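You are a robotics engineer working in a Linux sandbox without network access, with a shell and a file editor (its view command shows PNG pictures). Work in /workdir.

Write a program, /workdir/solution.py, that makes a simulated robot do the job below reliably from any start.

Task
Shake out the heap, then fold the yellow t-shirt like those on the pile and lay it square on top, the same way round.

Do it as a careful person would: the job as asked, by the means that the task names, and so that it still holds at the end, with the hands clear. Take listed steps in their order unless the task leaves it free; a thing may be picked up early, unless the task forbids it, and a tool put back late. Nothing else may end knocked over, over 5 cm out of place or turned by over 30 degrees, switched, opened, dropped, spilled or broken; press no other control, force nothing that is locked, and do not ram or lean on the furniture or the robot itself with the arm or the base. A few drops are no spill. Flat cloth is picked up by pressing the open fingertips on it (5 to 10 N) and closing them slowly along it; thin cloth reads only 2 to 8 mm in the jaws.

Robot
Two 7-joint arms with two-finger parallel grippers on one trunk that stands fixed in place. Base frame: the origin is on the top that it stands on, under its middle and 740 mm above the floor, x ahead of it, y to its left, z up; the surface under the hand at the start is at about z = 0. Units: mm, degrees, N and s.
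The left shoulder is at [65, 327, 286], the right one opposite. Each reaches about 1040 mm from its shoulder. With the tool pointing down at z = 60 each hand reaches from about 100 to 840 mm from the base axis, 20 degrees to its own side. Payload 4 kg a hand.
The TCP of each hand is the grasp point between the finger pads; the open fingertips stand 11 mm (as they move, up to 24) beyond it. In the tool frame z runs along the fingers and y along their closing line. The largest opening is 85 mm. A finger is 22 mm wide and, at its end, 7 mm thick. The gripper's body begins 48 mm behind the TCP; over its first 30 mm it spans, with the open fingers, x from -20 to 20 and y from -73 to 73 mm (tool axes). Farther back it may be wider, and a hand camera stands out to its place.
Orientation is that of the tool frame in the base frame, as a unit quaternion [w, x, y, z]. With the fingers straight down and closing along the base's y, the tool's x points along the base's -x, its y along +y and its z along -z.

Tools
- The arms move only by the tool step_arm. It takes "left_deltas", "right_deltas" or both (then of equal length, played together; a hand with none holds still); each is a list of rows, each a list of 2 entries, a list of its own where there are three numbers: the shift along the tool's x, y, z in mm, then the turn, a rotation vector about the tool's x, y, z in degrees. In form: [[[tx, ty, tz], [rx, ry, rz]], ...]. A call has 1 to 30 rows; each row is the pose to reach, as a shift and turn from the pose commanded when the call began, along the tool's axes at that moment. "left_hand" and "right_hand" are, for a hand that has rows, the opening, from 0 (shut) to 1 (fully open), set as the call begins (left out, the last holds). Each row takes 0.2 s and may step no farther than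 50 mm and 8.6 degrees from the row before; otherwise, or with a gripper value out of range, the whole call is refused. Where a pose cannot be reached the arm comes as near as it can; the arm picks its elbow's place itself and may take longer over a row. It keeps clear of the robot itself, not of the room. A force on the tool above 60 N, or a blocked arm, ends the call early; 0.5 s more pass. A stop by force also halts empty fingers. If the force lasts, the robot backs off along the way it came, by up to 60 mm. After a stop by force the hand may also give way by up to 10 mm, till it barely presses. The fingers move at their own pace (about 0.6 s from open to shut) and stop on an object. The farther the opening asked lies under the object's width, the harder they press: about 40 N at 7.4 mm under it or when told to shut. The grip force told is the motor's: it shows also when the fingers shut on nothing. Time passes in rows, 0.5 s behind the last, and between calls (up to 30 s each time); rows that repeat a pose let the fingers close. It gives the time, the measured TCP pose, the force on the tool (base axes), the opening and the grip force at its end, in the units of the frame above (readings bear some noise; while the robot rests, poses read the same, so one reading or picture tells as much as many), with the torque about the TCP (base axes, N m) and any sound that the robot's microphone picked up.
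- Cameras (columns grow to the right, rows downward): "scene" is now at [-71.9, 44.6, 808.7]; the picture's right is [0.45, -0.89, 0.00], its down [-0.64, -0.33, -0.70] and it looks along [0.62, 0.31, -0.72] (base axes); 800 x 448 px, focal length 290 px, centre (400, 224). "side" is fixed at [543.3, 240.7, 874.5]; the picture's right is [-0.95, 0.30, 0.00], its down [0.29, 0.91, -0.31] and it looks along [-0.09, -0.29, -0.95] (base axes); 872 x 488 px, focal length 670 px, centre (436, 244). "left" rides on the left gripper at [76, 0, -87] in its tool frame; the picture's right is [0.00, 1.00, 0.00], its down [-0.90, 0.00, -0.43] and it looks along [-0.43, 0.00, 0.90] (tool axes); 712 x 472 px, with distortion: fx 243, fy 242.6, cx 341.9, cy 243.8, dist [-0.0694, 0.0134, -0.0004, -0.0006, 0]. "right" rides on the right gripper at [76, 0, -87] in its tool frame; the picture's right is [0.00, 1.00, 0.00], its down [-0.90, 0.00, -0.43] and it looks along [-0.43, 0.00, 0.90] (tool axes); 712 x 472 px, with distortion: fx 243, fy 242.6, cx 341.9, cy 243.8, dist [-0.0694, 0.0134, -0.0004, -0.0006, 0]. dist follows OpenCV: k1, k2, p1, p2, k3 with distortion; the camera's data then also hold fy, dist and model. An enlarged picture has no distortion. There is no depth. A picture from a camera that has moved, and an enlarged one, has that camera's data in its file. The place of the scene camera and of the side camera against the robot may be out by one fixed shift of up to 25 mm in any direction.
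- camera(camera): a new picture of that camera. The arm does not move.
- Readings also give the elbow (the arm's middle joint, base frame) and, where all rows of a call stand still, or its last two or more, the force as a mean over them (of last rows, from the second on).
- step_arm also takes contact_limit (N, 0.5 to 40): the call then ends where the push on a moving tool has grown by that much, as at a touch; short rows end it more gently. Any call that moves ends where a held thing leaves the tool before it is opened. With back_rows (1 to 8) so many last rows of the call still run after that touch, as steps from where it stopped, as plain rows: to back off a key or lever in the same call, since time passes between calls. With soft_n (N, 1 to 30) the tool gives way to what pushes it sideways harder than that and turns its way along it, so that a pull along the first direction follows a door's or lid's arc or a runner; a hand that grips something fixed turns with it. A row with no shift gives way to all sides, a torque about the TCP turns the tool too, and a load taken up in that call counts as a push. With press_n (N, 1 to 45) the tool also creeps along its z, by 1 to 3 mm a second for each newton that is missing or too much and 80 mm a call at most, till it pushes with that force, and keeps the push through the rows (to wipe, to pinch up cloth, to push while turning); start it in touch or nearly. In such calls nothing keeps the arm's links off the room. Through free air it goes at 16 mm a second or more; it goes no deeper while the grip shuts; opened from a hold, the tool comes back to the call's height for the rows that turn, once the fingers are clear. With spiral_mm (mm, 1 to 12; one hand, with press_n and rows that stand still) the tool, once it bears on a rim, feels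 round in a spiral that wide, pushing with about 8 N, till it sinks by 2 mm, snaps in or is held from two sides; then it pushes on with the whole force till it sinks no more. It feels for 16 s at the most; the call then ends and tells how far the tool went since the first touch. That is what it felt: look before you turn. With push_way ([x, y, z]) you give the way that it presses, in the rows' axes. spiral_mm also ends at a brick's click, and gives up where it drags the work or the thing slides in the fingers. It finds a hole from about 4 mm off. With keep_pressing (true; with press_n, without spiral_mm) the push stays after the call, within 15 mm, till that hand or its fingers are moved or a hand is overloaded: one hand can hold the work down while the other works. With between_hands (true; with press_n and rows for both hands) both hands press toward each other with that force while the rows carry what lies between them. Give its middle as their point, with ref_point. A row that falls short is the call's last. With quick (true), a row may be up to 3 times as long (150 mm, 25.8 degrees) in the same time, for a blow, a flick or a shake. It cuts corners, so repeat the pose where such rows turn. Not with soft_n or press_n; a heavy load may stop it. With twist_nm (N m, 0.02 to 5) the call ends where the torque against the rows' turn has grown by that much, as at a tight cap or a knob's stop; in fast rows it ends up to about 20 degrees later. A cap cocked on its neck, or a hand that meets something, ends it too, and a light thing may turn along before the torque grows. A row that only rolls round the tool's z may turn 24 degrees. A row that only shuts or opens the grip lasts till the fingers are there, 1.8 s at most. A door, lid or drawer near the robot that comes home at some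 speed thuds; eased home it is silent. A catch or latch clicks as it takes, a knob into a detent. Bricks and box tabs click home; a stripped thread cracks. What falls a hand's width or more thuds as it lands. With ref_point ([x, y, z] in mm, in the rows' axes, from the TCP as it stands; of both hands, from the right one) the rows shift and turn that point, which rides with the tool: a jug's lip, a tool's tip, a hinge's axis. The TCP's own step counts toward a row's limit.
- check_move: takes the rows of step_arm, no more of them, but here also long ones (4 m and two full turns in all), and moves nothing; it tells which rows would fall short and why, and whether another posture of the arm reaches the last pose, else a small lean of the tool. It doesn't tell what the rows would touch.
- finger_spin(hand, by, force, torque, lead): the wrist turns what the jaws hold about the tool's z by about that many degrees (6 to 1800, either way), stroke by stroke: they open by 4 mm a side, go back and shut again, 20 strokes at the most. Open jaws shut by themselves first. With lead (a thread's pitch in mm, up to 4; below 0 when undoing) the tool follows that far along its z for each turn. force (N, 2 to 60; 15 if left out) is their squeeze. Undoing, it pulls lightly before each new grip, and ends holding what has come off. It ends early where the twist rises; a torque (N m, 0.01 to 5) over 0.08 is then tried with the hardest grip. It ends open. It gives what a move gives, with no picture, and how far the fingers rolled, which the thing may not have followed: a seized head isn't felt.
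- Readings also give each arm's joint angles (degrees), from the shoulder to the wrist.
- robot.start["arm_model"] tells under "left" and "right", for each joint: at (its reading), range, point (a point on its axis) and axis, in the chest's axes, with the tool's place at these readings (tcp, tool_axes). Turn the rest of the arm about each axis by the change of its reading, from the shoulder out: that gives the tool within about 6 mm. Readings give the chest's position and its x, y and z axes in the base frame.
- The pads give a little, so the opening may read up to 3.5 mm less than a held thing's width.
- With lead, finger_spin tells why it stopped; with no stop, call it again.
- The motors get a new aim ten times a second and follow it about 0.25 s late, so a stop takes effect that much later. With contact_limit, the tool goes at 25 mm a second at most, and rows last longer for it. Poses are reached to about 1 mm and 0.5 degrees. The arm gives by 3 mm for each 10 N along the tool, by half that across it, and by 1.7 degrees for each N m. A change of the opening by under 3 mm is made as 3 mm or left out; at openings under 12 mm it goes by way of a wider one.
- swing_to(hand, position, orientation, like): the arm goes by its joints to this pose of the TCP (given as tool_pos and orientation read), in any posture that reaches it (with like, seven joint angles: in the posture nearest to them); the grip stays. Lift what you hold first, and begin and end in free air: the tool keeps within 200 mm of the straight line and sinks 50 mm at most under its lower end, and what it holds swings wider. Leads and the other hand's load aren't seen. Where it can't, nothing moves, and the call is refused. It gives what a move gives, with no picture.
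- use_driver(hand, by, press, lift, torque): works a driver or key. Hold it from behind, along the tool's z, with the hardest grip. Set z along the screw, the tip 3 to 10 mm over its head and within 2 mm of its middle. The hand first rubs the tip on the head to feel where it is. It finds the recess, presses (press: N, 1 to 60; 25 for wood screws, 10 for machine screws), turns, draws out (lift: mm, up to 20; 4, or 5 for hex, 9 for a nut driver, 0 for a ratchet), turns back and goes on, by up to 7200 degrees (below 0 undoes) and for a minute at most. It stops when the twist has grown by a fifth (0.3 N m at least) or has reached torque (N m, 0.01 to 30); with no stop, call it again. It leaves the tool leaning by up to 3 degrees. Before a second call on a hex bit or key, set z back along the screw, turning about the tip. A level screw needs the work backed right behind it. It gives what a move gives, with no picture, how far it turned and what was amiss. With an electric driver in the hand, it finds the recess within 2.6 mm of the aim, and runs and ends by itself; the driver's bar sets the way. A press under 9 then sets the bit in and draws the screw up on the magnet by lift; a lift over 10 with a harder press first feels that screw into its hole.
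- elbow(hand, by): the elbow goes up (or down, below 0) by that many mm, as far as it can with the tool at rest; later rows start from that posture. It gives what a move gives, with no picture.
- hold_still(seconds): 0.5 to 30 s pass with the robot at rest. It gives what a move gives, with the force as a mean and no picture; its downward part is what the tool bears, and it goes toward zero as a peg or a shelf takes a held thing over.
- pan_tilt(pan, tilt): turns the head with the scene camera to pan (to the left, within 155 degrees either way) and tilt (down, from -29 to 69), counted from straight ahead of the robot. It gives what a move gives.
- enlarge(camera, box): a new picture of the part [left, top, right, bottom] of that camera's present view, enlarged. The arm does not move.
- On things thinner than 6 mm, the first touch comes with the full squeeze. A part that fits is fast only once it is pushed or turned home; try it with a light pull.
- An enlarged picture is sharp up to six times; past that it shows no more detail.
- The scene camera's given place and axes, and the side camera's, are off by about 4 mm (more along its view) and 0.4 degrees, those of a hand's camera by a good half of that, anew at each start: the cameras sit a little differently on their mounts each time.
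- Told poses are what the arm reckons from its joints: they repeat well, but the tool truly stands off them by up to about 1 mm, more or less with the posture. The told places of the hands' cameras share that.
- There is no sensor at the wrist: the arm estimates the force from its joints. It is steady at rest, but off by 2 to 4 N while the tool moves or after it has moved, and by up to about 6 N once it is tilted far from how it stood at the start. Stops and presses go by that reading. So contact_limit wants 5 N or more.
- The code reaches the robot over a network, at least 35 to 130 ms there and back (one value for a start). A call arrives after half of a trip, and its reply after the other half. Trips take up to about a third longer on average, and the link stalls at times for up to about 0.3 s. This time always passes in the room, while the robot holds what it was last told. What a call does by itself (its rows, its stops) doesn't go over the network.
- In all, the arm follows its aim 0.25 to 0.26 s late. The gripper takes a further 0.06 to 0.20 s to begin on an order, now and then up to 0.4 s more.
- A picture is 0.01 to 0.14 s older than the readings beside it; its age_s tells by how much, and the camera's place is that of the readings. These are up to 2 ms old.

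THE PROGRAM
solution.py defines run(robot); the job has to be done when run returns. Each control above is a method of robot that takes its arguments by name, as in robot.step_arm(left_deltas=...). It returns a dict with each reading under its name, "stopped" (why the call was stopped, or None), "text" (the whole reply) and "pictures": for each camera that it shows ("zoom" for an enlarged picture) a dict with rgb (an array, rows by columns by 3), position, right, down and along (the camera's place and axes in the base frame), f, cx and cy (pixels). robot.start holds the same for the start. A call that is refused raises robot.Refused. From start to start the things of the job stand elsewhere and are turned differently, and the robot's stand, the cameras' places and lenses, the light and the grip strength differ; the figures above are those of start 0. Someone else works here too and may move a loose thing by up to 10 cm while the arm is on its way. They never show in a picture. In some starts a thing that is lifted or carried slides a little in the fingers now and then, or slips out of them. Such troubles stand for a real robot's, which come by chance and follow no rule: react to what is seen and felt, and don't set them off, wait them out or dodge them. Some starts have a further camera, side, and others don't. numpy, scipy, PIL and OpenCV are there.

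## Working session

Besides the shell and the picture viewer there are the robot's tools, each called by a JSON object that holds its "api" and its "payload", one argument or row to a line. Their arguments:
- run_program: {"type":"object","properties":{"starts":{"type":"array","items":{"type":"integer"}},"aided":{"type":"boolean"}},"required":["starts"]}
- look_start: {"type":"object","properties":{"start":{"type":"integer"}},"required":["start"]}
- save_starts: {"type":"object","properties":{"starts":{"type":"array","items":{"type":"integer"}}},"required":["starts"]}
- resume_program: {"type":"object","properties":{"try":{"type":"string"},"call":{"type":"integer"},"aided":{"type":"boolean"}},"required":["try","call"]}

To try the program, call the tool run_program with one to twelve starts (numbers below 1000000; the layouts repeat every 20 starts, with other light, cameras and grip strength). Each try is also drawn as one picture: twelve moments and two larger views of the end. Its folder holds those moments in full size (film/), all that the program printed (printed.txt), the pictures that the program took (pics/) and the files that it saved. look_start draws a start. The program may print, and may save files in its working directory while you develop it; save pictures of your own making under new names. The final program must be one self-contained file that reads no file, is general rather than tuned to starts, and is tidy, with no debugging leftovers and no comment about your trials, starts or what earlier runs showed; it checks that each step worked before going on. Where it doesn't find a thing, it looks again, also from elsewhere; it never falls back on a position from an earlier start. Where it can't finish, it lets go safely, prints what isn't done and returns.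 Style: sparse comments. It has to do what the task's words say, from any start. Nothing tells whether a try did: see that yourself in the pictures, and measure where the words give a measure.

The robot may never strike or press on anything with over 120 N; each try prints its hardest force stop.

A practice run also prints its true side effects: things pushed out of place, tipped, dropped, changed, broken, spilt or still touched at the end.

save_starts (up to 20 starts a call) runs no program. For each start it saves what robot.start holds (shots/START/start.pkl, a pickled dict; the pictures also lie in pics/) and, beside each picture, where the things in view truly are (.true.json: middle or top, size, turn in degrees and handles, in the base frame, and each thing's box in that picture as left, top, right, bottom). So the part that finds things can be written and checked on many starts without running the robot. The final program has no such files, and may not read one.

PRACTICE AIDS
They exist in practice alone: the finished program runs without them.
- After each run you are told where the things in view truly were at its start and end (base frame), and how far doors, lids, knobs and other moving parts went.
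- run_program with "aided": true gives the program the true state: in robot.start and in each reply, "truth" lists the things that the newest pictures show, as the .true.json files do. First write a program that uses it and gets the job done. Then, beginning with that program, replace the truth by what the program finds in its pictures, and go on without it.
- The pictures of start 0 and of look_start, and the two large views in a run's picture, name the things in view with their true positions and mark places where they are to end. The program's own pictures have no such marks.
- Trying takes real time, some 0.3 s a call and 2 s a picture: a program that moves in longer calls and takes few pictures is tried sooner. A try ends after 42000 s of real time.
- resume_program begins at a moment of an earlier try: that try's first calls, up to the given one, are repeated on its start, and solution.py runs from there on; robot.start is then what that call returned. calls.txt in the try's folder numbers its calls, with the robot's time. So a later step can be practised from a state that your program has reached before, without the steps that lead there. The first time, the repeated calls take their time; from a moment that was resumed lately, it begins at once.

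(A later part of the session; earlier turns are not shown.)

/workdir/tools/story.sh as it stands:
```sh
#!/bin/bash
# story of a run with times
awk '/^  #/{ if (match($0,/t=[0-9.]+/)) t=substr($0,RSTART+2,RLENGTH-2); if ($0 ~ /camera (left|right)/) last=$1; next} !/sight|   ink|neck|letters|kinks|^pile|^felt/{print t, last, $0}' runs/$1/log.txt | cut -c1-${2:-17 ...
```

{"api": "run_program", "payload": {
  "starts": [362,382,379,399,377,366,360,361,370,364,372,374]
}}

```text
start 362: the program ran to its end; ended at 470 s after 275 calls; force stops 0; side effects: none; picture: runs/022_start362/film.png
truly, at the start (base frame, mm): yellow t-shirt middle [638.0, 301.0, 35.0], its own corners (two of the hem, then the upper outer ends) [[707.0, 343.0, 2.0], [654.0, 285.0, 1.0], [568.0, 373.0, 1.0], [729.0, 275.0, 3.0]], the middle of its top edge [532.0, 291.0, 2.0], 17% lying open; folded yellow t-shirt middle [350.0, 575.0, 31.0], turned 35.0 degrees; folded yellow t-shirt middle [354.0, 580.0, 10.0], turned 33.0 degrees
truly, at the end (base frame, mm): yellow t-shirt middle [361.0, 566.0, 52.0], its own corners (two of the hem, then the upper outer ends) [[266.0, 658.0, 52.0], [357.0, 685.0, 43.0], [336.0, 564.0, 43.0], [369.0, 585.0, 56.0]], the middle of its top edge [289.0, 667.0, 52.0], 29% lying open; folded yellow t-shirt middle [350.0, 575.0, 31.0], turned 35.0 degrees; folded yellow t-shirt middle [354.0, 580.0, 10.0], turned 33.0 degrees

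start 382: the program ran to its end; ended at 459 s after 264 calls; force stops 0; side effects: none; picture: runs/022_start382/film.png
truly, at the start (base frame, mm): yellow t-shirt middle [638.0, 301.0, 35.0], its own corners (two of the hem, then the upper outer ends) [[707.0, 343.0, 2.0], [654.0, 285.0, 1.0], [568.0, 373.0, 1.0], [729.0, 275.0, 3.0]], the middle of its top edge [532.0, 291.0, 2.0], 17% lying open; folded yellow t-shirt middle [350.0, 575.0, 31.0], turned 35.0 degrees; folded yellow t-shirt middle [354.0, 580.0, 10.0], turned 33.0 degrees
truly, at the end (base frame, mm): yellow t-shirt middle [355.0, 571.0, 53.0], its own corners (two of the hem, then the upper outer ends) [[240.0, 650.0, 48.0], [329.0, 663.0, 43.0], [325.0, 574.0, 42.0], [362.0, 613.0, 51.0]], the middle of its top edge [281.0, 673.0, 52.0], 30% lying open; folded yellow t-shirt middle [350.0, 575.0, 31.0], turned 35.0 degrees; folded yellow t-shirt middle [354.0, 580.0, 10.0], turned 33.0 degrees
Not done: the stacked shirt is not quite smooth

start 379: the program ran to its end; ended at 262 s after 146 calls; force stops 0; side effects: none; picture: runs/022_start379/film.png
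truly, at the start (base frame, mm): yellow t-shirt middle [554.0, 319.0, 35.0], its own corners (two of the hem, then the upper outer ends) [[594.0, 389.0, 2.0], [576.0, 313.0, 1.0], [458.0, 348.0, 1.0], [646.0, 341.0, 3.0]], the middle of its top edge [466.0, 259.0, 2.0], 17% lying open; folded yellow t-shirt middle [286.0, 562.0, 31.0], turned 33.0 degrees; folded yellow t-shirt middle [290.0, 566.0, 10.0], turned 31.0 degrees
truly, at the end (base frame, mm): yellow t-shirt middle [291.0, 552.0, 52.0], its own corners (two of the hem, then the upper outer ends) [[192.0, 632.0, 43.0], [250.0, 642.0, 43.0], [241.0, 541.0, 43.0], [299.0, 607.0, 51.0]], the middle of its top edge [237.0, 663.0, 47.0], 28% lying open; folded yellow t-shirt middle [286.0, 562.0, 31.0], turned 33.0 degrees; folded yellow t-shirt middle [290.0, 566.0, 10.0], turned 31.0 degrees

start 399: the program ran to its end; ended at 479 s after 284 calls; force stops 0; side effects: none; picture: runs/022_start399/film.png
truly, at the start (base frame, mm): yellow t-shirt middle [554.0, 319.0, 35.0], its own corners (two of the hem, then the upper outer ends) [[594.0, 389.0, 2.0], [576.0, 313.0, 1.0], [458.0, 348.0, 1.0], [646.0, 341.0, 3.0]], the middle of its top edge [466.0, 259.0, 2.0], 17% lying open; folded yellow t-shirt middle [286.0, 562.0, 31.0], turned 33.0 degrees; folded yellow t-shirt middle [290.0, 566.0, 10.0], turned 31.0 degrees
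truly, at the end (base frame, mm): yellow t-shirt middle [292.0, 550.0, 51.0], its own corners (two of the hem, then the upper outer ends) [[188.0, 610.0, 43.0], [272.0, 679.0, 53.0], [266.0, 573.0, 56.0], [299.0, 576.0, 43.0]], the middle of its top edge [236.0, 655.0, 49.0], 30% lying open; folded yellow t-shirt middle [286.0, 562.0, 31.0], turned 33.0 degrees; folded yellow t-shirt middle [290.0, 566.0, 10.0], turned 32.0 degrees

start 377: the program ran to its end; ended at 255 s after 145 calls; force stops 0; side effects: none; picture: runs/022_start377/film.png
truly, at the start (base frame, mm): yellow t-shirt middle [500.0, -57.0, 35.0], its own corners (two of the hem, then the upper outer ends) [[573.0, -24.0, 2.0], [514.0, -76.0, 1.0], [440.0, 23.0, 1.0], [587.0, -94.0, 3.0]], the middle of its top edge [393.0, -54.0, 2.0], 17% lying open; folded yellow t-shirt middle [234.0, 157.0, 31.0], turned 53.0 degrees; folded yellow t-shirt middle [226.0, 154.0, 10.0], turned 52.0 degrees
truly, at the end (base frame, mm): yellow t-shirt middle [232.0, 157.0, 52.0], its own corners (two of the hem, then the upper outer ends) [[129.0, 208.0, 43.0], [158.0, 246.0, 43.0], [223.0, 146.0, 61.0], [229.0, 206.0, 42.0]], the middle of its top edge [134.0, 237.0, 54.0], 29% lying open

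start 366: the program ran to its end; ended at 529 s after 314 calls; force stops 0; side effects: none; picture: runs/022_start366/film.png
truly, at the start (base frame, mm): yellow t-shirt middle [393.0, -457.0, 35.0], its own corners (two of the hem, then the upper outer ends) [[448.0, -517.0, 2.0], [380.0, -477.0, 1.0], [450.0, -375.0, 1.0], [386.0, -552.0, 3.0]], the middle of its top edge [364.0, -355.0, 2.0], 17% lying open; folded yellow t-shirt middle [583.0, -187.0, 31.0], turned -35.0 degrees; folded yellow t-shirt middle [580.0, -180.0, 10.0], turned -36.0 degrees
truly, at the end (base frame, mm): yellow t-shirt middle [584.0, -192.0, 52.0], its own corners (two of the hem, then the upper outer ends) [[634.0, -85.0, 43.0], [682.0, -120.0, 43.0], [572.0, -141.0, 43.0], [620.0, -205.0, 49.0]], the middle of its top edge [646.0, -89.0, 52.0], 29% lying open

start 360: the program ran to its end; ended at 594 s after 356 calls; force stops 0; side effects: none; picture: runs/022_start360/film.png
truly, at the start (base frame, mm): yellow t-shirt middle [623.0, 85.0, 35.0], its own corners (two of the hem, then the upper outer ends) [[676.0, 146.0, 2.0], [643.0, 75.0, 1.0], [535.0, 133.0, 1.0], [718.0, 88.0, 3.0]], the middle of its top edge [525.0, 44.0, 2.0], 18% lying open; folded yellow t-shirt middle [329.0, 371.0, 31.0], turned 59.0 degrees; folded yellow t-shirt middle [322.0, 368.0, 10.0], turned 57.0 degrees
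truly, at the end (base frame, mm): yellow t-shirt middle [332.0, 362.0, 53.0], its own corners (two of the hem, then the upper outer ends) [[218.0, 410.0, 43.0], [262.0, 447.0, 43.0], [280.0, 350.0, 42.0], [336.0, 376.0, 51.0]], the middle of its top edge [224.0, 424.0, 51.0], 29% lying open; folded yellow t-shirt middle [329.0, 371.0, 31.0], turned 59.0 degrees; folded yellow t-shirt middle [322.0, 368.0, 10.0], turned 57.0 degrees

start 361: the program ran to its end; ended at 249 s after 145 calls; force stops 0; side effects: none; picture: runs/022_start361/film.png
truly, at the start (base frame, mm): yellow t-shirt middle [666.0, 207.0, 35.0], its own corners (two of the hem, then the upper outer ends) [[702.0, 279.0, 2.0], [688.0, 202.0, 1.0], [568.0, 231.0, 1.0], [757.0, 233.0, 3.0]], the middle of its top edge [581.0, 143.0, 2.0], 17% lying open; folded yellow t-shirt middle [354.0, 420.0, 31.0], turned 50.0 degrees; folded yellow t-shirt middle [348.0, 419.0, 10.0], turned 48.0 degrees
truly, at the end (base frame, mm): yellow t-shirt middle [358.0, 413.0, 52.0], its own corners (two of the hem, then the upper outer ends) [[264.0, 464.0, 44.0], [292.0, 510.0, 43.0], [318.0, 402.0, 42.0], [354.0, 456.0, 49.0]], the middle of its top edge [263.0, 497.0, 49.0], 29% lying open; folded yellow t-shirt middle [354.0, 420.0, 31.0], turned 50.0 degrees; folded yellow t-shirt middle [348.0, 419.0, 10.0], turned 48.0 degrees

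start 370: the program ran to its end; ended at 630 s after 405 calls; force stops 0; side effects: none; picture: runs/022_start370/film.png
truly, at the start (base frame, mm): yellow t-shirt middle [660.0, 170.0, 35.0], its own corners (two of the hem, then the upper outer ends) [[718.0, 226.0, 2.0], [679.0, 158.0, 1.0], [576.0, 225.0, 1.0], [754.0, 165.0, 3.0]], the middle of its top edge [558.0, 138.0, 2.0], 17% lying open; folded yellow t-shirt middle [364.0, 379.0, 31.0], turned 21.0 degrees; folded yellow t-shirt middle [361.0, 377.0, 10.0], turned 20.0 degrees
truly, at the end (base frame, mm): yellow t-shirt middle [248.0, -24.0, 16.0], its own corners (two of the hem, then the upper outer ends) [[374.0, -176.0, 5.0], [382.0, -93.0, 2.0], [274.0, 1.0, 40.0], [286.0, 59.0, 7.0]], the middle of its top edge [206.0, 32.0, 39.0], 36% lying open; folded yellow t-shirt middle [364.0, 379.0, 31.0], turned 21.0 degrees; folded yellow t-shirt middle [361.0, 377.0, 10.0], turned 20.0 degrees
Not done: the shirt is not folded and stacked

start 364: the program ran to its end; ended at 733 s after 415 calls; force stops 0; side effects: none; picture: runs/022_start364/film.png
truly, at the start (base frame, mm): yellow t-shirt middle [469.0, -51.0, 35.0], its own corners (two of the hem, then the upper outer ends) [[503.0, 22.0, 2.0], [491.0, -56.0, 1.0], [371.0, -30.0, 1.0], [559.0, -22.0, 3.0]], the middle of its top edge [386.0, -118.0, 2.0], 18% lying open; folded yellow t-shirt middle [188.0, 134.0, 31.0], turned 18.0 degrees; folded yellow t-shirt middle [183.0, 131.0, 10.0], turned 16.0 degrees
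truly, at the end (base frame, mm): yellow t-shirt middle [441.0, -103.0, 5.0], its own corners (two of the hem, then the upper outer ends) [[317.0, 180.0, 3.0], [541.0, -39.0, 8.0], [315.0, -380.0, 12.0], [644.0, 22.0, 4.0]], the middle of its top edge [541.0, -226.0, -35.0], 61% lying open
Not done: the shirt is not folded and stacked

start 372: the program ran to its end; ended at 612 s after 360 calls; force stops 0; side effects: none; picture: runs/022_start372/film.png
truly, at the start (base frame, mm): yellow t-shirt middle [566.0, 163.0, 35.0], its own corners (two of the hem, then the upper outer ends) [[623.0, 221.0, 2.0], [586.0, 152.0, 1.0], [481.0, 217.0, 1.0], [661.0, 160.0, 3.0]], the middle of its top edge [466.0, 129.0, 2.0], 17% lying open; folded yellow t-shirt middle [331.0, 280.0, 31.0], turned 25.0 degrees; folded yellow t-shirt middle [330.0, 279.0, 10.0], turned 23.0 degrees
truly, at the end (base frame, mm): yellow t-shirt middle [387.0, -126.0, 5.0], its own corners (two of the hem, then the upper outer ends) [[209.0, 143.0, 2.0], [496.0, -42.0, 14.0], [340.0, -394.0, 5.0], [576.0, 16.0, 1.0]], the middle of its top edge [505.0, -259.0, -3.0], 60% lying open; folded yellow t-shirt middle [336.0, 280.0, 31.0], turned 30.0 degrees; folded yellow t-shirt middle [338.0, 283.0, 10.0], turned 29.0 degrees
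Not done: the shirt is not folded and stacked

start 374: the program ran to its end; ended at 315 s after 181 calls; force stops 0; side effects: none; picture: runs/022_start374/film.png
truly, at the start (base frame, mm): yellow t-shirt middle [468.0, -64.0, 35.0], its own corners (two of the hem, then the upper outer ends) [[533.0, -17.0, 2.0], [486.0, -79.0, 1.0], [393.0, 2.0, 1.0], [561.0, -83.0, 3.0]], the middle of its top edge [363.0, -82.0, 2.0], 17% lying open; folded yellow t-shirt middle [215.0, 146.0, 31.0], turned 51.0 degrees; folded yellow t-shirt middle [208.0, 144.0, 10.0], turned 50.0 degrees
truly, at the end (base frame, mm): yellow t-shirt middle [230.0, 126.0, 54.0], its own corners (two of the hem, then the upper outer ends) [[191.0, 189.0, 44.0], [139.0, 199.0, 43.0], [211.0, 118.0, 56.0], [238.0, 199.0, 42.0]], the middle of its top edge [134.0, 214.0, 57.0], 28% lying open
```

```bash
cd /workdir; ls -d runs/022*; for r in 370 364 372; do echo "=== $r"; tools/story.sh 022_start$r 150; done
```

```text
runs/022_start360
runs/022_start361
runs/022_start362
runs/022_start364
runs/022_start366
runs/022_start370
runs/022_start372
runs/022_start374
runs/022_start377
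runs/022_start379
runs/022_start382
runs/022_start399
=== 370
20.5 #10    table [14. 15.  0. 21.] 19.014491723595633
44.2 #15 plan tail right right 0.0 [ 230. -370.] 85
67.3 #27 plan tail right left 0.1 [630. 120.] -155
87.5 #41 plan tail left right 0.0 [ 260. -120.] 40
105.8 #54 plan ends right 2.7 [290. -40.] 10 1.0
119.8 #54 span 530
133.0 #73 shirt fit 0.93 [129.  19.] [-213.  382.] up False [200. 387.] [245. 361.] [155.  21.]e [-213.  382.]right
133.0 #73    pairs 2.7[200. 387.][-213.  382.]1
154.5 #73 span 460
167.1 #92 shirt fit 0.92 [200. 387.] [-213.  382.] up True [155.  21.] [155.  75.] [245. 361.]e [-245.  361.]e
167.1 #92    waist [0.01, 0.0, 1.0, 0.0, 0.0, 0.0, 0.0, 0.0]
167.1 #92    halve 0.0 0.4 3.5
181.3 #92 span 280
200.5 #113    halved [572. -25.] 126 length 240 skew 15.0 mark 58.0 [0.0, 0.0, 0.0, 0.001, 0.014]
200.5 #113    stack 10.3 side 1 gap 34 mast [236, 155, 236, 141] [374.  70.   0. -54.   3.  -4.] [476. -70.   0. -54.  -4.   6.] | [473. 503. 256. -69
245.8 #143 stack [-1. -4.] 0.2 [212. 242.] 62.0 mark [-15. -52.] out 7 ridges 10.0
264.2 #146 plan tail left right 0.0 [660. 220.] -140
287.8 #164 plan tail right left 0.1 [630. 120.] -155
307.4 #176 plan tail left right 0.0 [ 260. -120.] 40
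325.0 #189 plan ends right 2.7 [290. -40.] 10 1.0
339.7 #189 span 530
354.0 #208 shirt fit 0.91 [219. 379.] [-135.   19.] up False [-200.  387.] [245. 361.]e [-135.   19.]right
354.0 #208    pairs 8.5[-200.  387.][-135.   19.]1
377.9 #208 span 385
389.5 #230 shirt fit 0.77 [-200.  387.] [-135.   19.] up True
389.5 #230    pairs
417.6 #230 LOST the cloth could not be pinched
459.7 #265 LOST the cloth could not be pinched
497.5 #298 LOST the cloth could not be pinched
527.7 #329 plan tail right right 0.1 [ 210. -250.] 50
547.0 #352 plan tail right left 2.1 [610. 160.] -130
568.8 #365 plan tail left right 1.1 [250. -90.] 35
587.9 #379 plan ends right 5.7 [280. -50.] 15 1.0
605.9 #379 span 478
=== 364
21.8 #10    table [23. 19.  0. 23.] 33.40235312472366
48.3 #15 plan tail right right 0.1 [ 220. -400.] 60
70.5 #27 plan tail right left 0.4 [480. 180.] -110
92.8 #41 plan tail left right 8.4 [ 430. -300.] 95
111.3 #55 plan ends right 6.9 [ 320. -100.] 0 1.0
126.4 #55 span 530
139.7 #75 shirt fit 0.96 [159.  61.] [-189.  397.] up False [245. 361.] [-189.  397.]right
139.7 #75    pairs 15.8[245. 361.][-189.  397.]1
160.9 #75 span 470
173.3 #93 shirt fit 0.92 [245. 361.] [-189.  397.] up True [155.  21.] [-155.   21.] [155.  75.] [-155.   75.] [-245.  361.]e
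173.3 #93    waist [0.03, 0.0, 0.26, 1.0, 0.32, 0.0, 0.0, 0.0]
173.3 #93    halve 0.0 28.6 25.2
189.2 #93 span 280
209.1 #114    halved [ 468. -213.] 135 length 244 skew -12.0 mark 56.0 [0.0, 0.0, 0.033, 0.094, 0.083]
209.1 #114    pairs
223.6 #114 plan tail right right 0.3 [ 400. -490.] 110
242.9 #130 plan tail right left 0.6 [620. 100.] -130
264.2 #143 plan tail left right 10.8 [ 430. -300.] 95
281.8 #156 plan ends right 9.6 [320. -70.] -5 1.0
297.8 #156 span 530
311.5 #177 shirt fit 0.94 [153.  19.] [-213.  382.] up False [200. 387.] [245. 361.] [155.  21.]e [-213.  382.]right
311.5 #177    pairs 12.8[200. 387.][-213.  382.]1 13.3[245. 361.][-213.  382.]1 29.9[155.  21.][200. 387.]1
333.1 #177 span 446
345.2 #195 shirt fit 0.88 [200. 387.] [-213.  382.] up True [155.  21.] [155.  75.] [-245.  361.]e
345.2 #195    waist [0.01, 0.0, 0.52, 0.38, 0.06, 0.02, 0.0, 0.0]
345.2 #195    halve 0.0 36.7 31.0
361.1 #195 span 280
379.7 #216    pairs
388.4 #216 plan tail left right 11.1 [ 430. -300.] 95
407.5 #229 plan ends left 8.3 [300.  30.] -10 1.0
422.0 #229 span 454
435.2 #250 shirt fit 0.87 [147. 418.] [-159.   19.] up False [147. 418.]left [-155.   21.]e
435.2 #250    pairs
450.4 #250 plan tail right left 0.6 [620. 100.] -130
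473.0 #267 plan ends left 8.8 [300.  30.] -10 1.0
484.8 #267 LOST the cloth slipped out
489.2 #267 plan tail left right 8.7 [ 430. -300.] 95
510.4 #285 plan ends left 9.0 [320.  10.] 0 1.0
527.0 #285 span 500
541.1 #306 shirt fit 0.92 [129.  19.] [-141.  421.] up False [200. 387.] [245. 361.] [129.  19.]left
541.1 #306    pairs 23.9[129.  19.][200. 387.]1 40.5[129.  19.][245. 361.]1
565.4 #306 span 408
578.9 #327 shirt fit 0.91 [129.  19.] [200. 387.] up True [-155.   75.] [155.  21.]e [245. 361.]e
578.9 #327    waist [0.03, 0.0, 0.0, 1.0, 0.1, 0.0, 0.1, 0.0]
578.9 #327    halve 0.2 44.7 36.8
597.7 #327 span 280
615.6 #349    halved [ 440. -232.] 128 length 243 skew 0 mark 87.0 [0.0, 0.2, 0.0, 0.199, 0.154]
615.6 #349    pairs
628.3 #349 plan tail right right 0.2 [ 250. -400.] 65
649.8 #365 plan tail right left 1.2 [460. 200.] -105
673.1 #378 plan tail left right 10.0 [ 430. -300.] 95
692.5 #392 plan ends right 9.4 [ 320. -100.] 0 1.0
708.2 #392 span 530
=== 372
21.8 #10    table [14. 20.  0. 19.] 22.5412554260002
45.9 #15 plan tail right right 0.0 [680.   0.] -170
64.4 #27 plan tail right left 0.1 [640. 110.] -155
82.2 #39 plan tail left right 0.0 [ 290. -190.] 45
103.0 #53 plan ends right 0.9 [ 260. -130.] 15 1.0
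118.8 #53 span 530
130.0 #72 shirt fit 0.95 [129.  19.] [-213.  382.] up False [200. 387.] [245. 361.] [155.  21.]e [-213.  382.]right
130.0 #72    pairs 2.8[200. 387.][-213.  382.]1
150.4 #72 span 468
162.2 #90 shirt fit 0.92 [200. 387.] [-213.  382.] up True [155.  21.] [155.  75.] [245. 361.]e [-245.  361.]e
162.2 #90    waist [0.0, 0.0, 1.0, 0.64, 0.0, 0.0, 0.0, 0.0]
162.2 #90    halve 0.1 1.5 4.5
177.2 #90 span 280
194.8 #112    halved [ 498. -167.] 129 length 240 skew 3.0 mark 56.0 [0.0, 0.0, 0.0, 0.048, 0.046]
194.8 #112    stack 11.1 side 1 gap 34 mast [236, 182, 236, 155] [294. -83.   0. -51.   3.  -4.] [ 404. -217.    0.  -51.   -4.    5.] | [434. 413. 25
240.6 #141 stack [1. 6.] -0.3 [210. 237.] 62.0 mark [  0. -51.] out 11 ridges 6.0
262.4 #144 plan tail left right 0.0 [700. 150.] -145
285.1 #163 plan tail right left 0.1 [640. 110.] -155
304.7 #176 plan tail left right 0.0 [ 290. -190.] 45
324.3 #189 plan ends right 0.9 [ 260. -130.] 15 1.0
338.9 #189 span 473
350.4 #208 shirt fit 0.96 [240. 346.] [-243.  352.] up False [155.  21.] [155.  75.] [245. 361.]e [-243.  352.]right
350.4 #208    pairs 12.7[245. 361.][-243.  352.]1
370.0 #208 span 495
381.9 #227 shirt fit 0.96 [245. 361.] [-243.  352.] up True [155.  21.] [-155.   21.] [-155.   75.] [245. 361.]e
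381.9 #227    waist [0.0, 0.0, 0.64, 1.0, 0.14, 0.0, 0.06, 0.0]
381.9 #227    halve 0.1 3.1 6.1
396.5 #227 span 280
410.7 #248    halved [ 330. -159.] 46 length 245 skew 3.0 mark 55.0 [0.0, 0.0, 0.0, 0.058, 0.053]
410.7 #248    pairs
421.4 #248 plan tail left right 1.0 [ 560. -240.] 140
441.1 #262 plan ends right 3.0 [ 260. -120.] 20 1.0
458.7 #262 span 530
472.5 #282 shirt fit 0.93 [159.  37.] [-141.  421.] up True [155.  21.]e [-141.  421.]right
472.5 #282    pairs
488.2 #282 plan tail left right 1.2 [ 290. -190.] 45
506.7 #298 plan ends right 2.3 [ 270. -130.] 10 1.0
522.5 #298 span 530
536.0 #319 shirt fit 0.94 [159.  37.] [-141.  421.] up False [155.  21.]e [-141.  421.]right
536.0 #319    pairs
552.7 #319 plan tail left right 0.2 [ 350. -240.] 60
573.6 #335 plan ends right 4.0 [ 270. -130.] 10 1.0
589.5 #335 span 530
```

```bash
cd /workdir && for d in runs/*; do n=$(tail -1 $d/calls.txt 2>/dev/null | cut -c1-60); echo "$d $(stat -c %y $d/film.png 2>/dev/null| cut -c6-19) first $(ls -tr --time-style=+%H:%M -l $d/pics 2>/dev/null | awk 'NR==2{print $6}') | $n"; done | tail -100; ls -l --time-style=full-iso old | cut -c30-
```

```text
runs/011_start109 01-01 00:00:00 first 00:00 | 117 181.9 s step_arm
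runs/012_start120 01-01 00:00:00 first 00:00 | 17 31.3 s step_arm
runs/012_start124 01-01 00:00:00 first 00:00 | 17 33.3 s step_arm
runs/012_start129 01-01 00:00:00 first 00:00 | 17 31.8 s step_arm
runs/012_start136 01-01 00:00:00 first 00:00 | 17 32.3 s step_arm
runs/013_start124 01-01 00:00:00 first 00:00 | 16 33.1 s step_arm
runs/013_start129 01-01 00:00:00 first 00:00 | 16 30.8 s step_arm
runs/014_start120 01-01 00:00:00 first 00:00 | 194 274.6 s step_arm
runs/014_start124 01-01 00:00:00 first 00:00 | 171 311.3 s step_arm
runs/014_start129 01-01 00:00:00 first 00:00 | 162 287.3 s step_arm
runs/014_start132 01-01 00:00:00 first 00:00 | 156 292.4 s step_arm
runs/014_start136 01-01 00:00:00 first 00:00 | 174 304.5 s step_arm
runs/014_start137 01-01 00:00:00 first 00:00 | 143 284.1 s step_arm
runs/015_start140 01-01 00:00:00 first 00:00 | 234 242.9 s check_move
runs/015_start141 01-01 00:00:00 first 00:00 | 200 191.2 s check_move
runs/015_start142 01-01 00:00:00 first 00:00 | 204 191.4 s check_move
runs/016_start200 01-01 00:00:00 first 00:00 | 124 215.0 s step_arm
runs/016_start201 01-01 00:00:00 first 00:00 | 156 272.6 s step_arm
runs/016_start202 01-01 00:00:00 first 00:00 | 125 228.0 s step_arm
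runs/016_start203 01-01 00:00:00 first 00:00 | 154 259.3 s step_arm
runs/016_start204 01-01 00:00:00 first 00:00 | 159 278.0 s step_arm
runs/016_start206 01-01 00:00:00 first 00:00 | 155 279.9 s step_arm
runs/016_start207 01-01 00:00:00 first 00:00 | 124 220.4 s step_arm
runs/016_start208 01-01 00:00:00 first 00:00 | 196 351.0 s step_arm
runs/016_start209 01-01 00:00:00 first 00:00 | 151 271.4 s step_arm
runs/016_start212 01-01 00:00:00 first 00:00 | 157 284.6 s step_arm
runs/016_start215 01-01 00:00:00 first 00:00 | 125 214.1 s step_arm
runs/016_start217 01-01 00:00:00 first 00:00 | 153 266.0 s step_arm
runs/017_start220 01-01 00:00:00 first 00:00 | 265 394.9 s step_arm
runs/017_start222 01-01 00:00:00 first 00:00 | 183 310.4 s step_arm
runs/017_start224 01-01 00:00:00 first 00:00 | 276 405.6 s step_arm
runs/017_start225 01-01 00:00:00 first 00:00 | 153 269.5 s step_arm
runs/017_start226 01-01 00:00:00 first 00:00 | 138 231.0 s step_arm
runs/017_start230 01-01 00:00:00 first 00:00 | 284 403.9 s step_arm
runs/017_start231 01-01 00:00:00 first 00:00 | 131 217.8 s step_arm
runs/017_start233 01-01 00:00:00 first 00:00 | 236 380.9 s step_arm
runs/017_start234 01-01 00:00:00 first 00:00 | 280 386.7 s step_arm
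runs/017_start236 01-01 00:00:00 first 00:00 | 190 333.4 s step_arm
runs/017_start238 01-01 00:00:00 first 00:00 | 249 437.8 s step_arm
runs/017_start239 01-01 00:00:00 first 00:00 | 229 359.1 s step_arm
runs/018_start240 01-01 00:00:00 first 00:00 | 185 309.3 s step_arm
runs/018_start243 01-01 00:00:00 first 00:00 | 168 295.7 s step_arm
runs/018_start244 01-01 00:00:00 first 00:00 | 144 235.9 s step_arm
runs/018_start245 01-01 00:00:00 first 00:00 | 309 490.2 s step_arm
runs/018_start247 01-01 00:00:00 first 00:00 | 270 454.5 s step_arm
runs/018_start248 01-01 00:00:00 first 00:00 | 216 374.1 s step_arm
runs/018_start249 01-01 00:00:00 first 00:00 | 145 244.9 s step_arm
runs/018_start250 01-01 00:00:00 first 00:00 | 181 301.4 s step_arm
runs/018_start254 01-01 00:00:00 first 00:00 | 144 243.3 s step_arm
runs/018_start256 01-01 00:00:00 first 00:00 | 146 246.3 s step_arm
runs/018_start257 01-01 00:00:00 first 00:00 | 237 422.7 s step_arm
runs/018_start258 01-01 00:00:00 first 00:00 | 145 241.1 s step_arm
runs/019_start261 01-01 00:00:00 first 00:00 | 217 390.2 s step_arm
runs/019_start262 01-01 00:00:00 first 00:00 | 202 358.1 s step_arm
runs/019_start266 01-01 00:00:00 first 00:00 | 226 390.6 s step_arm
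runs/019_start269 01-01 00:00:00 first 00:00 | 211 367.7 s step_arm
runs/019_start270 01-01 00:00:00 first 00:00 | 221 400.6 s step_arm
runs/019_start271 01-01 00:00:00 first 00:00 | 308 534.7 s step_arm
runs/019_start276 01-01 00:00:00 first 00:00 | 239 414.4 s step_arm
runs/019_start278 01-01 00:00:00 first 00:00 | 220 390.6 s step_arm
runs/019_start279 01-01 00:00:00 first 00:00 | 249 433.8 s step_arm
runs/019_start281 01-01 00:00:00 first 00:00 | 222 398.4 s step_arm
runs/019_start286 01-01 00:00:00 first 00:00 | 225 395.0 s step_arm
runs/019_start290 01-01 00:00:00 first 00:00 | 262 434.2 s step_arm
runs/020_start302 01-01 00:00:00 first 00:00 | 191 314.5 s step_arm
runs/020_start303 01-01 00:00:00 first 00:00 | 142 253.2 s step_arm
runs/020_start304 01-01 00:00:00 first 00:00 | 236 369.2 s step_arm
runs/020_start307 01-01 00:00:00 first 00:00 | 143 245.4 s step_arm
runs/020_start308 01-01 00:00:00 first 00:00 | 144 244.9 s step_arm
runs/020_start309 01-01 00:00:00 first 00:00 | 144 239.6 s step_arm
runs/020_start311 01-01 00:00:00 first 00:00 | 145 245.7 s step_arm
runs/020_start312 01-01 00:00:00 first 00:00 | 181 306.4 s step_arm
runs/020_start313 01-01 00:00:00 first 00:00 | 150 266.2 s step_arm
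runs/020_start314 01-01 00:00:00 first 00:00 | 144 242.0 s step_arm
runs/020_start315 01-01 00:00:00 first 00:00 | 145 252.1 s step_arm
runs/020_start319 01-01 00:00:00 first 00:00 | 265 462.8 s step_arm
runs/021_start320 01-01 00:00:00 first 00:00 | 179 302.9 s step_arm
runs/021_start321 01-01 00:00:00 first 00:00 | 145 241.1 s step_arm
runs/021_start322 01-01 00:00:00 first 00:00 | 404 661.2 s step_arm
runs/021_start325 01-01 00:00:00 first 00:00 | 145 245.2 s step_arm
runs/021_start326 01-01 00:00:00 first 00:00 | 352 621.3 s step_arm
runs/021_start330 01-01 00:00:00 first 00:00 | 145 246.7 s step_arm
runs/021_start336 01-01 00:00:00 first 00:00 | 145 241.4 s step_arm
runs/021_start337 01-01 00:00:00 first 00:00 | 381 664.3 s step_arm
runs/021_start338 01-01 00:00:00 first 00:00 | 149 247.8 s step_arm
runs/021_start339 01-01 00:00:00 first 00:00 | 331 560.2 s step_arm
runs/021_start342 01-01 00:00:00 first 00:00 | 230 376.1 s step_arm
runs/021_start359 01-01 00:00:00 first 00:00 | 394 672.7 s step_arm
runs/022_start360 01-01 00:00:00 first 00:00 | 356 594.2 s step_arm
runs/022_start361 01-01 00:00:00 first 00:00 | 145 249.2 s step_arm
runs/022_start362 01-01 00:00:00 first 00:00 | 275 470.0 s step_arm
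runs/022_start364 01-01 00:00:00 first 00:00 | 415 732.6 s step_arm
runs/022_start366 01-01 00:00:00 first 00:00 | 314 528.5 s step_arm
runs/022_start370 01-01 00:00:00 first 00:00 | 405 630.4 s step_arm
runs/022_start372 01-01 00:00:00 first 00:00 | 360 612.3 s step_arm
runs/022_start374 01-01 00:00:00 first 00:00 | 181 315.0 s step_arm
runs/022_start377 01-01 00:00:00 first 00:00 | 145 254.7 s step_arm
runs/022_start379 01-01 00:00:00 first 00:00 | 146 261.7 s step_arm
runs/022_start382 01-01 00:00:00 first 00:00 | 264 459.4 s step_arm
runs/022_start399 01-01 00:00:00 first 00:00 | 284 479.3 s step_arm

9 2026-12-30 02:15:28.717454114 +0000 sim_pbd.py
6 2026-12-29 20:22:03.113936875 +0000 src_007
6 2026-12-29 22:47:47.041365135 +0000 src_011
6 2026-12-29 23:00:52.163549408 +0000 src_014
6 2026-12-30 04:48:37.934814820 +0000 src_016
6 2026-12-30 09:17:45.801745976 +0000 src_017
6 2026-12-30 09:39:21.223048833 +0000 src_018
6 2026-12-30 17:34:13.623889011 +0000 src_020
6 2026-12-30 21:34:21.813761104 +0000 src_021
6 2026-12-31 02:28:22.875178326 +0000 src_022
6 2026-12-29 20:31:30.021182618 +0000 src_pre_job
```

```bash
cd /workdir && for r in 362 382 379 399 377 366 360 361 374; do echo "=== $r"; tools/story.sh 022_start$r 130 | grep -v "span\|waist\|table\|halve "; done
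```

```text
=== 362
40.1 #15 plan tail left right 0.0 [650. 300.] -155
61.1 #28 plan tail right left 0.3 [580. 190.] -145
80.7 #41 plan tail left right 0.0 [230. -30.] 45
99.9 #54 plan ends right 0.8 [270. 150.] -5 1.0
129.3 #74 shirt fit 0.84 [153.  19.] [-141.  421.] up True [200. 387.] [245. 361.] [155.  21.]e [-141.  421.]right
129.3 #74    pairs 21.8[200. 387.][-141.  421.]1 24.9[245. 361.][-141.  421.]1 27.5[155.  21.][200. 387.]1 35.5[155.  21.][245. 36
160.5 #92 shirt fit 0.76 [200. 387.] [-141.  421.] up True
160.5 #92    pairs
171.4 #92 plan tail right right 0.2 [ 200. -230.] 70
191.2 #107 plan tail right left 0.5 [490. 280.] -130
211.7 #121 plan tail left right 0.2 [210.  10.] 40
228.7 #134 plan ends right 0.8 [270. 150.] -5 1.0
255.7 #153 shirt fit 0.92 [219. 379.] [-159.   19.] up False [-200.  387.] [245. 361.]e [-159.   19.]right
255.7 #153    pairs 6.0[-200.  387.][-159.   19.]1
288.3 #172 shirt fit 0.91 [-200.  387.] [-159.   19.] up True [200. 387.]
288.3 #172    pairs
297.7 #172 plan tail left right 0.2 [250. -70.] 55
316.3 #185 plan ends left 6.0 [230. 170.] -10 1.0
345.0 #204 shirt fit 0.94 [171. 406.] [-159.   19.] up False [-200.  387.] [-245.  361.] [171. 406.]left [-155.   21.]e
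345.0 #204    pairs 13.4[171. 406.][-200.  387.]1 14.0[-200.  387.][-155.   21.]1 16.4[171. 406.][-245.  361.]1 22.1[-245.  361.][
377.4 #222 shirt fit 0.92 [171. 406.] [-200.  387.] up True [155.  21.] [155.  75.]
415.0 #244    halved [649. 179.] 149 length 236 skew -6.0 mark 57.0 [0.0, 0.0, 0.0, 0.0, 0.007]
415.0 #244    stack 20.6 side 1 gap 26 mast [236, 94, 236, 99] [429. 190.   0. -31.   4.  -3.] [576. 102.   0. -31. -10.   6.] | [
466.9 #273 stack [ 5. -4.] -0.0 [217. 228.] 68.0 mark [ -5. -46.] out 7 ridges 142.0
=== 382
45.4 #15 plan tail left right 0.0 [650. 300.] -155
67.0 #28 plan tail right left 0.3 [580. 190.] -145
88.2 #40 plan tail left right 0.0 [230. -30.] 45
106.8 #53 plan ends right 0.7 [270. 150.] -5 1.0
135.3 #73 shirt fit 0.94 [240. 346.] [-237.  370.] up True [155.  75.] [245. 361.]e [-237.  370.]right
173.9 #97    halved [637. 172.] 146 length 243 skew 0.0 mark 62.0 [0.0, 0.0, 0.0, 0.007, 0.02]
173.9 #97    stack 20.9 side 1 gap 26 mast [236, 93, 236, 99] [418. 193.   0. -34.   4.  -3.] [561.  98.   0. -34. -10.   7.] | [4
217.5 #125 stack [-0. -1.] -0.3 [217. 234.] 60.0 mark [ -7. -47.] out 10 ridges 112.0
243.9 #128 plan tail left right 0.0 [650. 300.] -155
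266.5 #145 plan tail right left 0.3 [580. 190.] -145
287.7 #157 plan tail left right 0.0 [230. -30.] 45
306.8 #170 plan ends right 0.7 [270. 150.] -5 1.0
336.7 #190 shirt fit 0.93 [240. 346.] [-159.   43.] up True [-200.  387.] [245. 361.]e [-159.   43.]right
336.7 #190    pairs 12.3[245. 361.][-200.  387.]1 23.3[-200.  387.][-159.   43.]1
371.5 #210 shirt fit 0.95 [245. 361.] [-200.  387.] up True [-155.   21.] [-155.   75.]
410.7 #232    halved [320.  -9.] 66 length 245 skew 12.0 mark 61.0 [0.0, 0.0, 0.0, 0.007, 0.019]
410.7 #232    stack 18.8 side 1 gap 30 mast [236, 94, 236, 100] [302. 211.   0.  66.  -4.  -8.] [234.  53.   0.  66.   5.  11.] | 
456.1 #262 stack [1. 0.] -1.6 [217. 238.] 60.0 mark [-14. -46.] out 8 ridges 1062.0
=== 379
55.8 #18 plan tail left right 0.0 [590. 380.] -140
79.7 #31 plan tail right left 0.5 [490. 280.] -130
99.4 #44 plan tail left right 0.0 [190.  50.] 40
120.7 #58 plan ends right 5.2 [370. 340.] -20 1.0
147.8 #77 shirt fit 0.96 [153.  19.] [-213.  382.] up False [200. 387.] [245. 361.] [155.  21.]e [-213.  382.]right
147.8 #77    pairs 8.6[200. 387.][-213.  382.]1 10.8[245. 361.][-213.  382.]1
176.0 #95 shirt fit 0.94 [200. 387.] [-213.  382.] up True [155.  21.] [155.  75.] [-155.   75.] [245. 361.]e
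209.6 #116    halved [632. 206.] 145 length 244 skew 3.6739403974420594e-16 mark 59.0 [0.0, 0.0, 0.0, 0.045, 0.059]
209.6 #116    stack 31.6 side 1 gap 34 mast [236, 134, 236, 91] [414. 233.   0. -35.   4.  -3.] [555. 133.   0. -35.  -6.   4.] | 
258.5 #144 stack [-2. -2.] -0.9 [207. 229.] 66.0 mark [ -2. -48.] out 11 ridges 306.0
=== 399
43.7 #15 plan tail left right 0.0 [570. 390.] -135
67.7 #28 plan tail right left 0.5 [490. 280.] -130
87.6 #41 plan tail left right 0.0 [190.  50.] 40
108.2 #55 plan ends right 4.7 [370. 340.] -20 1.0
136.8 #74 shirt fit 0.96 [153.  19.] [-213.  382.] up False [200. 387.] [245. 361.] [155.  21.]e [-213.  382.]right
136.8 #74    pairs 8.7[200. 387.][-213.  382.]1 10.7[245. 361.][-213.  382.]1
166.3 #92 shirt fit 0.93 [200. 387.] [-213.  382.] up True [155.  21.] [155.  75.] [-155.   75.]
199.9 #113    halved [641. 214.] 146 length 245 skew 6.0 mark 59.0 [0.0, 0.0, 0.0, 0.001, 0.012]
199.9 #113    stack 31.3 side 1 gap 34 mast [236, 135, 236, 91] [422. 236.   0. -34.   4.  -3.] [565. 139.   0. -34.  -6.   4.] | 
247.6 #141 stack [-7. -7.] -0.5 [199. 226.] 70.0 mark [ -8. -39.] out 10 ridges 1612.0
268.0 #144 plan tail left right 0.0 [570. 390.] -135
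290.3 #163 plan tail right left 0.5 [490. 280.] -130
309.9 #175 plan tail left right 0.0 [190.  50.] 40
329.6 #189 plan ends right 4.7 [370. 340.] -20 1.0
357.1 #209 shirt fit 0.96 [219. 379.] [-159.   19.] up True [-200.  387.] [-245.  361.] [245. 361.]e [-159.   19.]right
357.1 #209    pairs 20.1[245. 361.][-245.  361.]1 26.8[245. 361.][-200.  387.]1 31.3[-200.  387.][-159.   19.]1 44.6[-245.  361.][
393.4 #230 shirt fit 0.89 [245. 361.] [-245.  361.] up True [155.  21.] [-155.   21.] [155.  75.] [245. 361.]e
430.6 #252    halved [305.  52.] 66 length 238 skew -6.0 mark 63.0 [0.0, 0.0, 0.0, 0.001, 0.009]
430.6 #252    stack 25.7 side -1 gap 46 mast [236, 79, 236, 97] [479. 186.   0.  66.  -2.  -5.] [409.  31.   0.  66.   7.  16.] | 
476.1 #282 stack [-1. -8.] -0.9 [220. 234.] 54.0 mark [ 12. -54.] out 4 ridges 8.0
=== 377
47.8 #15 plan tail right right 0.1 [ 220. -390.] 55
67.8 #27 plan tail right left 0.6 [540. 140.] -120
90.3 #40 plan tail left right 18.6 [ 450. -310.] 95
109.1 #55 plan ends right 14.3 [ 180. -240.] 0 1.0
136.8 #74 shirt fit 0.91 [159.  37.] [-237.  370.] up False [200. 387.] [245. 361.] [155.  21.]e [-237.  370.]right
136.8 #74    pairs 13.0[245. 361.][-237.  370.]1 15.5[200. 387.][-237.  370.]1 34.8[155.  21.][200. 387.]1
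171.4 #93 shirt fit 0.96 [245. 361.] [-237.  370.] up True [155.  75.] [-155.   75.] [-245.  361.]e
200.6 #114    halved [ 472. -228.] 129 length 247 skew 1.8369701987210297e-16 mark 58.0 [0.0, 0.0, 0.0, 0.002, 0.022]
200.6 #114    stack 18.7 side -1 gap 24 mast [53, 184, 235, 177] [432. -12.   0. -51.   3.  -4.] [ 540. -147.    0.  -51.   -4.   
250.9 #143 stack [-3.  8.] -0.2 [208. 235.] 64.0 mark [ -1. -52.] out 5 ridges 0.0
=== 366
45.0 #15 plan tail right right 0.0 [ 230. -300.] 80
66.0 #27 plan tail right left 0.0 [260. 100.] -85
89.0 #41 plan tail left right 0.1 [ 320. -230.] 90
106.8 #55 plan ends right 2.1 [240. 140.] -15 1.0
134.7 #74 shirt fit 0.93 [153.  19.] [-243.  352.] up False [200. 387.] [-200.  387.] [155.  21.]e [-243.  352.]right
134.7 #74    pairs 7.3[200. 387.][-200.  387.]1 9.8[200. 387.][-243.  352.]1
168.6 #93 shirt fit 0.96 [200. 387.] [-200.  387.] up True [-155.   21.] [155.  75.] [-155.   75.] [245. 361.]e [-245.  361.]e
201.0 #114    halved [518. -62.] 144 length 245 skew 6.0 mark 63.0 [0.0, 0.0, 0.0, 0.0, 0.008]
201.0 #114    stack 11.5 side 1 gap 34 mast [227, 236, 227, 236] [299. -34.   0. -36.   4.  -3.] [ 440. -135.    0.  -36.   -6.   
245.4 #143 stack [-3. -1.] -0.0 [214. 241.] 58.0 mark [  1. -42.] out 9 ridges 220.0
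263.4 #146 plan tail right right 0.0 [ 230. -300.] 80
284.2 #163 plan tail right left 0.0 [260. 100.] -85
305.8 #176 plan tail left right 0.1 [ 320. -230.] 90
325.6 #189 plan ends right 2.1 [240. 140.] -15 1.0
356.6 #209 shirt fit 0.81 [123. 430.] [-159.   67.] up True [200. 387.] [-159.   67.]right
356.6 #209    pairs
370.9 #209 plan tail left right 1.2 [ 350. -230.] 95
393.0 #225 plan ends left 5.6 [240. 160.] -10 1.0
420.1 #244 shirt fit 0.97 [195. 394.] [-135.   19.] up False [-200.  387.] [-245.  361.] [195. 394.]left [-155.   21.]e
420.1 #244    pairs 12.3[195. 394.][-200.  387.]1 16.2[195. 394.][-245.  361.]1 23.5[-200.  387.][-155.   21.]1
451.8 #263 shirt fit 0.92 [195. 394.] [-200.  387.] up True [-155.   21.] [155.  75.] [-155.   75.] [245. 361.]e [-245.  361.]e
484.6 #284    halved [527. -25.] 148 length 236 skew -1.8369701987210297e-16 mark 58.0 [0.0, 0.0, 0.0, 0.0, 0.008]
484.6 #284    stack 11.5 side 1 gap 34 mast [228, 236, 228, 236] [308. -12.   0. -32.   4.  -3.] [ 455. -103.    0.  -32.   -6.   
525.0 #312 stack [-2.  2.] 0.4 [213. 232.] 62.0 mark [  2. -50.] out 7 ridges 76.0
=== 360
46.1 #15 plan tail right right 0.0 [ 220. -390.] 75
65.7 #27 plan tail right left 0.1 [320. 220.] -90
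83.5 #39 plan tail left right 0.0 [ 300. -210.] 50
99.8 #54 plan ends right 0.4 [320. -50.] 5 1.0
126.0 #73 shirt fit 0.92 [129.  19.] [-213.  382.] up False [200. 387.] [245. 361.] [155.  21.]e [-213.  382.]right
126.0 #73    pairs 1.7[200. 387.][-213.  382.]1
161.2 #92 shirt fit 0.91 [200. 387.] [-213.  382.] up True [155.  21.] [155.  75.] [245. 361.]e [-245.  361.]e
192.1 #113    halved [ 549. -102.] 135 length 245 skew 18.0 mark 60.0 [0.0, 0.0, 0.0, 0.002, 0.01]
192.1 #113    stack 13.6 side 1 gap 34 mast [236, 161, 236, 160] [338. -39.   0. -45.   4.  -4.] [ 460. -161.    0.  -45.   -5.   
235.4 #141 stack [-6.  1.] 0.1 [212. 239.] 62.0 mark [-15. -49.] out 6 ridges 58.0
255.1 #144 plan tail left right 0.0 [680. 190.] -140
280.9 #163 plan tail right left 0.1 [320. 220.] -90
302.0 #176 plan tail left right 0.0 [ 300. -210.] 50
319.2 #191 plan ends right 0.4 [320. -50.] 5 1.0
345.2 #210 shirt fit 0.91 [195. 394.] [-159.   19.] up False [-200.  387.] [-245.  361.] [245. 361.]e [-159.   19.]right
345.2 #210    pairs 5.7[-200.  387.][-159.   19.]1 10.3[-245.  361.][-159.   19.]1
376.7 #230 shirt fit 0.82 [147. 418.] [ 9. 19.] up True [-200.  387.] [-245.  361.]
376.7 #230    pairs
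385.6 #230 plan tail left right 0.1 [ 260. -120.] 35
403.8 #243 plan ends left 1.4 [ 250. -150.] 15 1.0
419.4 #243 LOST the cloth slipped out
424.8 #243 plan tail right left 0.4 [660.  80.] -160
443.5 #263 plan ends left 1.8 [ 290. -130.] 25 1.0
473.1 #283 shirt fit 0.94 [219. 379.] [-159.   19.] up False [-200.  387.] [-245.  361.] [219. 379.]left
473.1 #283    pairs 2.1[219. 379.][-200.  387.]1
506.7 #302 shirt fit 0.93 [219. 379.] [-200.  387.] up True [-155.   21.] [-155.   75.] [245. 361.]e [-245.  361.]e
547.4 #326    halved [533. -93.] 126 length 239 skew -6.0 mark 55.0 [0.0, 0.0, 0.0, 0.006, 0.02]
547.4 #326    stack 13.5 side 1 gap 34 mast [236, 161, 236, 159] [335.   2.   0. -54.   3.  -4.] [ 436. -138.    0.  -54.   -4.   
591.4 #354 stack [-8.  0.] 0.1 [211. 233.] 66.0 mark [  1. -46.] out 11 ridges 88.0
=== 361
46.6 #15 plan tail right right 0.0 [ 240. -350.] 85
69.9 #27 plan tail right left 0.1 [630. 120.] -155
89.0 #41 plan tail left right 0.0 [ 300. -100.] 45
107.5 #54 plan ends right 1.3 [320.   0.] 5 1.0
134.9 #73 shirt fit 0.93 [153.  19.] [-237.  370.] up False [200. 387.] [245. 361.] [155.  21.]e [-237.  370.]right
134.9 #73    pairs 2.1[200. 387.][-237.  370.]1
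167.0 #91 shirt fit 0.94 [200. 387.] [-237.  370.] up True [155.  21.] [155.  75.] [245. 361.]e
201.5 #113    halved [577.  -4.] 131 length 251 skew 6.0 mark 62.0 [0.0, 0.0, 0.0, 0.003, 0.019]
201.5 #113    stack 13.0 side 1 gap 34 mast [236, 152, 236, 151] [372.  76.   0. -49.   3.  -4.] [484. -56.   0. -49.  -5.   5.] |
246.7 #143 stack [-3.  0.] -0.4 [211. 233.] 64.0 mark [ -5. -48.] out 11 ridges 8.0
=== 374
47.1 #15 plan tail right right 0.1 [ 210. -420.] 60
68.9 #27 plan tail right left 0.6 [540. 140.] -120
91.6 #41 plan tail left right 14.5 [ 440. -310.] 95
109.0 #56 plan ends right 14.2 [330. -40.] -10 1.0
136.6 #75 shirt fit 0.91 [159.  37.] [-165.  409.] up True [155.  21.]e [-165.  409.]right
136.6 #75    pairs
150.7 #75 plan tail left right 15.3 [ 440. -310.] 95
171.4 #92 plan ends right 15.5 [330. -40.] -10 1.0
201.4 #112 shirt fit 0.96 [153.  19.] [-237.  370.] up False [200. 387.] [155.  21.]e [-237.  370.]right
201.4 #112    pairs 13.1[200. 387.][-237.  370.]1 31.2[155.  21.][200. 387.]1
231.0 #130 shirt fit 0.94 [200. 387.] [-237.  370.] up True [155.  21.] [155.  75.] [-155.   75.] [-245.  361.]e
263.5 #151    halved [ 470. -209.] 118 length 241 skew 14.999999999999998 mark 56.0 [0.0, 0.0, 0.0, 0.018, 0.028]
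263.5 #151    stack 32.0 side -1 gap 20 mast [34, 164, 236, 194] [471.  11.   0. -62.   2.  -4.] [ 550. -139.    0.  -62.   -8.   
311.9 #179 stack [ -0. -10.] 2.0 [203. 233.] 66.0 mark [-12. -53.] out 8 ridges 0.0
```

```bash
cd /workdir && cat tools/final.py | head -30; python tools/final.py /tmp/s.png 022_start362 022_start382 022_start379 022_start399 022_start377 022_start366 022_start360 022_start361 022_start374 2>&1 | tail -5
```

```text
"final.py out run...: the last two pictures of each run, cropped round the pile"
import sys,re,glob,cv2,numpy as np; sys.path[:0]=['/workdir','/workdir/tools']
import solution as S; from tops import pic; from sheet import sheet
ims=[];lab=[]; N=2
for a in sys.argv[2:]:
    if a.startswith('n='): N=int(a[2:]); continue
    L=open(f'/workdir/runs/{a}/log.txt').read()
    m=re.findall(r'\npile (?:now )?\[\s*(\S+)\s+(\S+)\]',L)[-1]; c=S.vec(float(m[0]),float(m[1]),55)
    for f in sorted(glob.glob(f'/workdir/runs/{a}/pics/*.png'))[-N:]:
        p=pic(a,f.split('/')[-1][:3]); u,v=S.project(p,c); r=190*p['f']/((c-p['position'])@p['along']); k=200/r
        ims.append(cv2.warpAffine(p['rgb'][...,::-1],np.array([[k,0,200-k*u],[0,k,190-k*v]]),(400,380),flags=cv2.INTER_CUBIC)); lab.append(a[9:]+' '+p['name'])
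cv2.imwrite(sys.argv[1],sheet(ims,4,400,lab))
```

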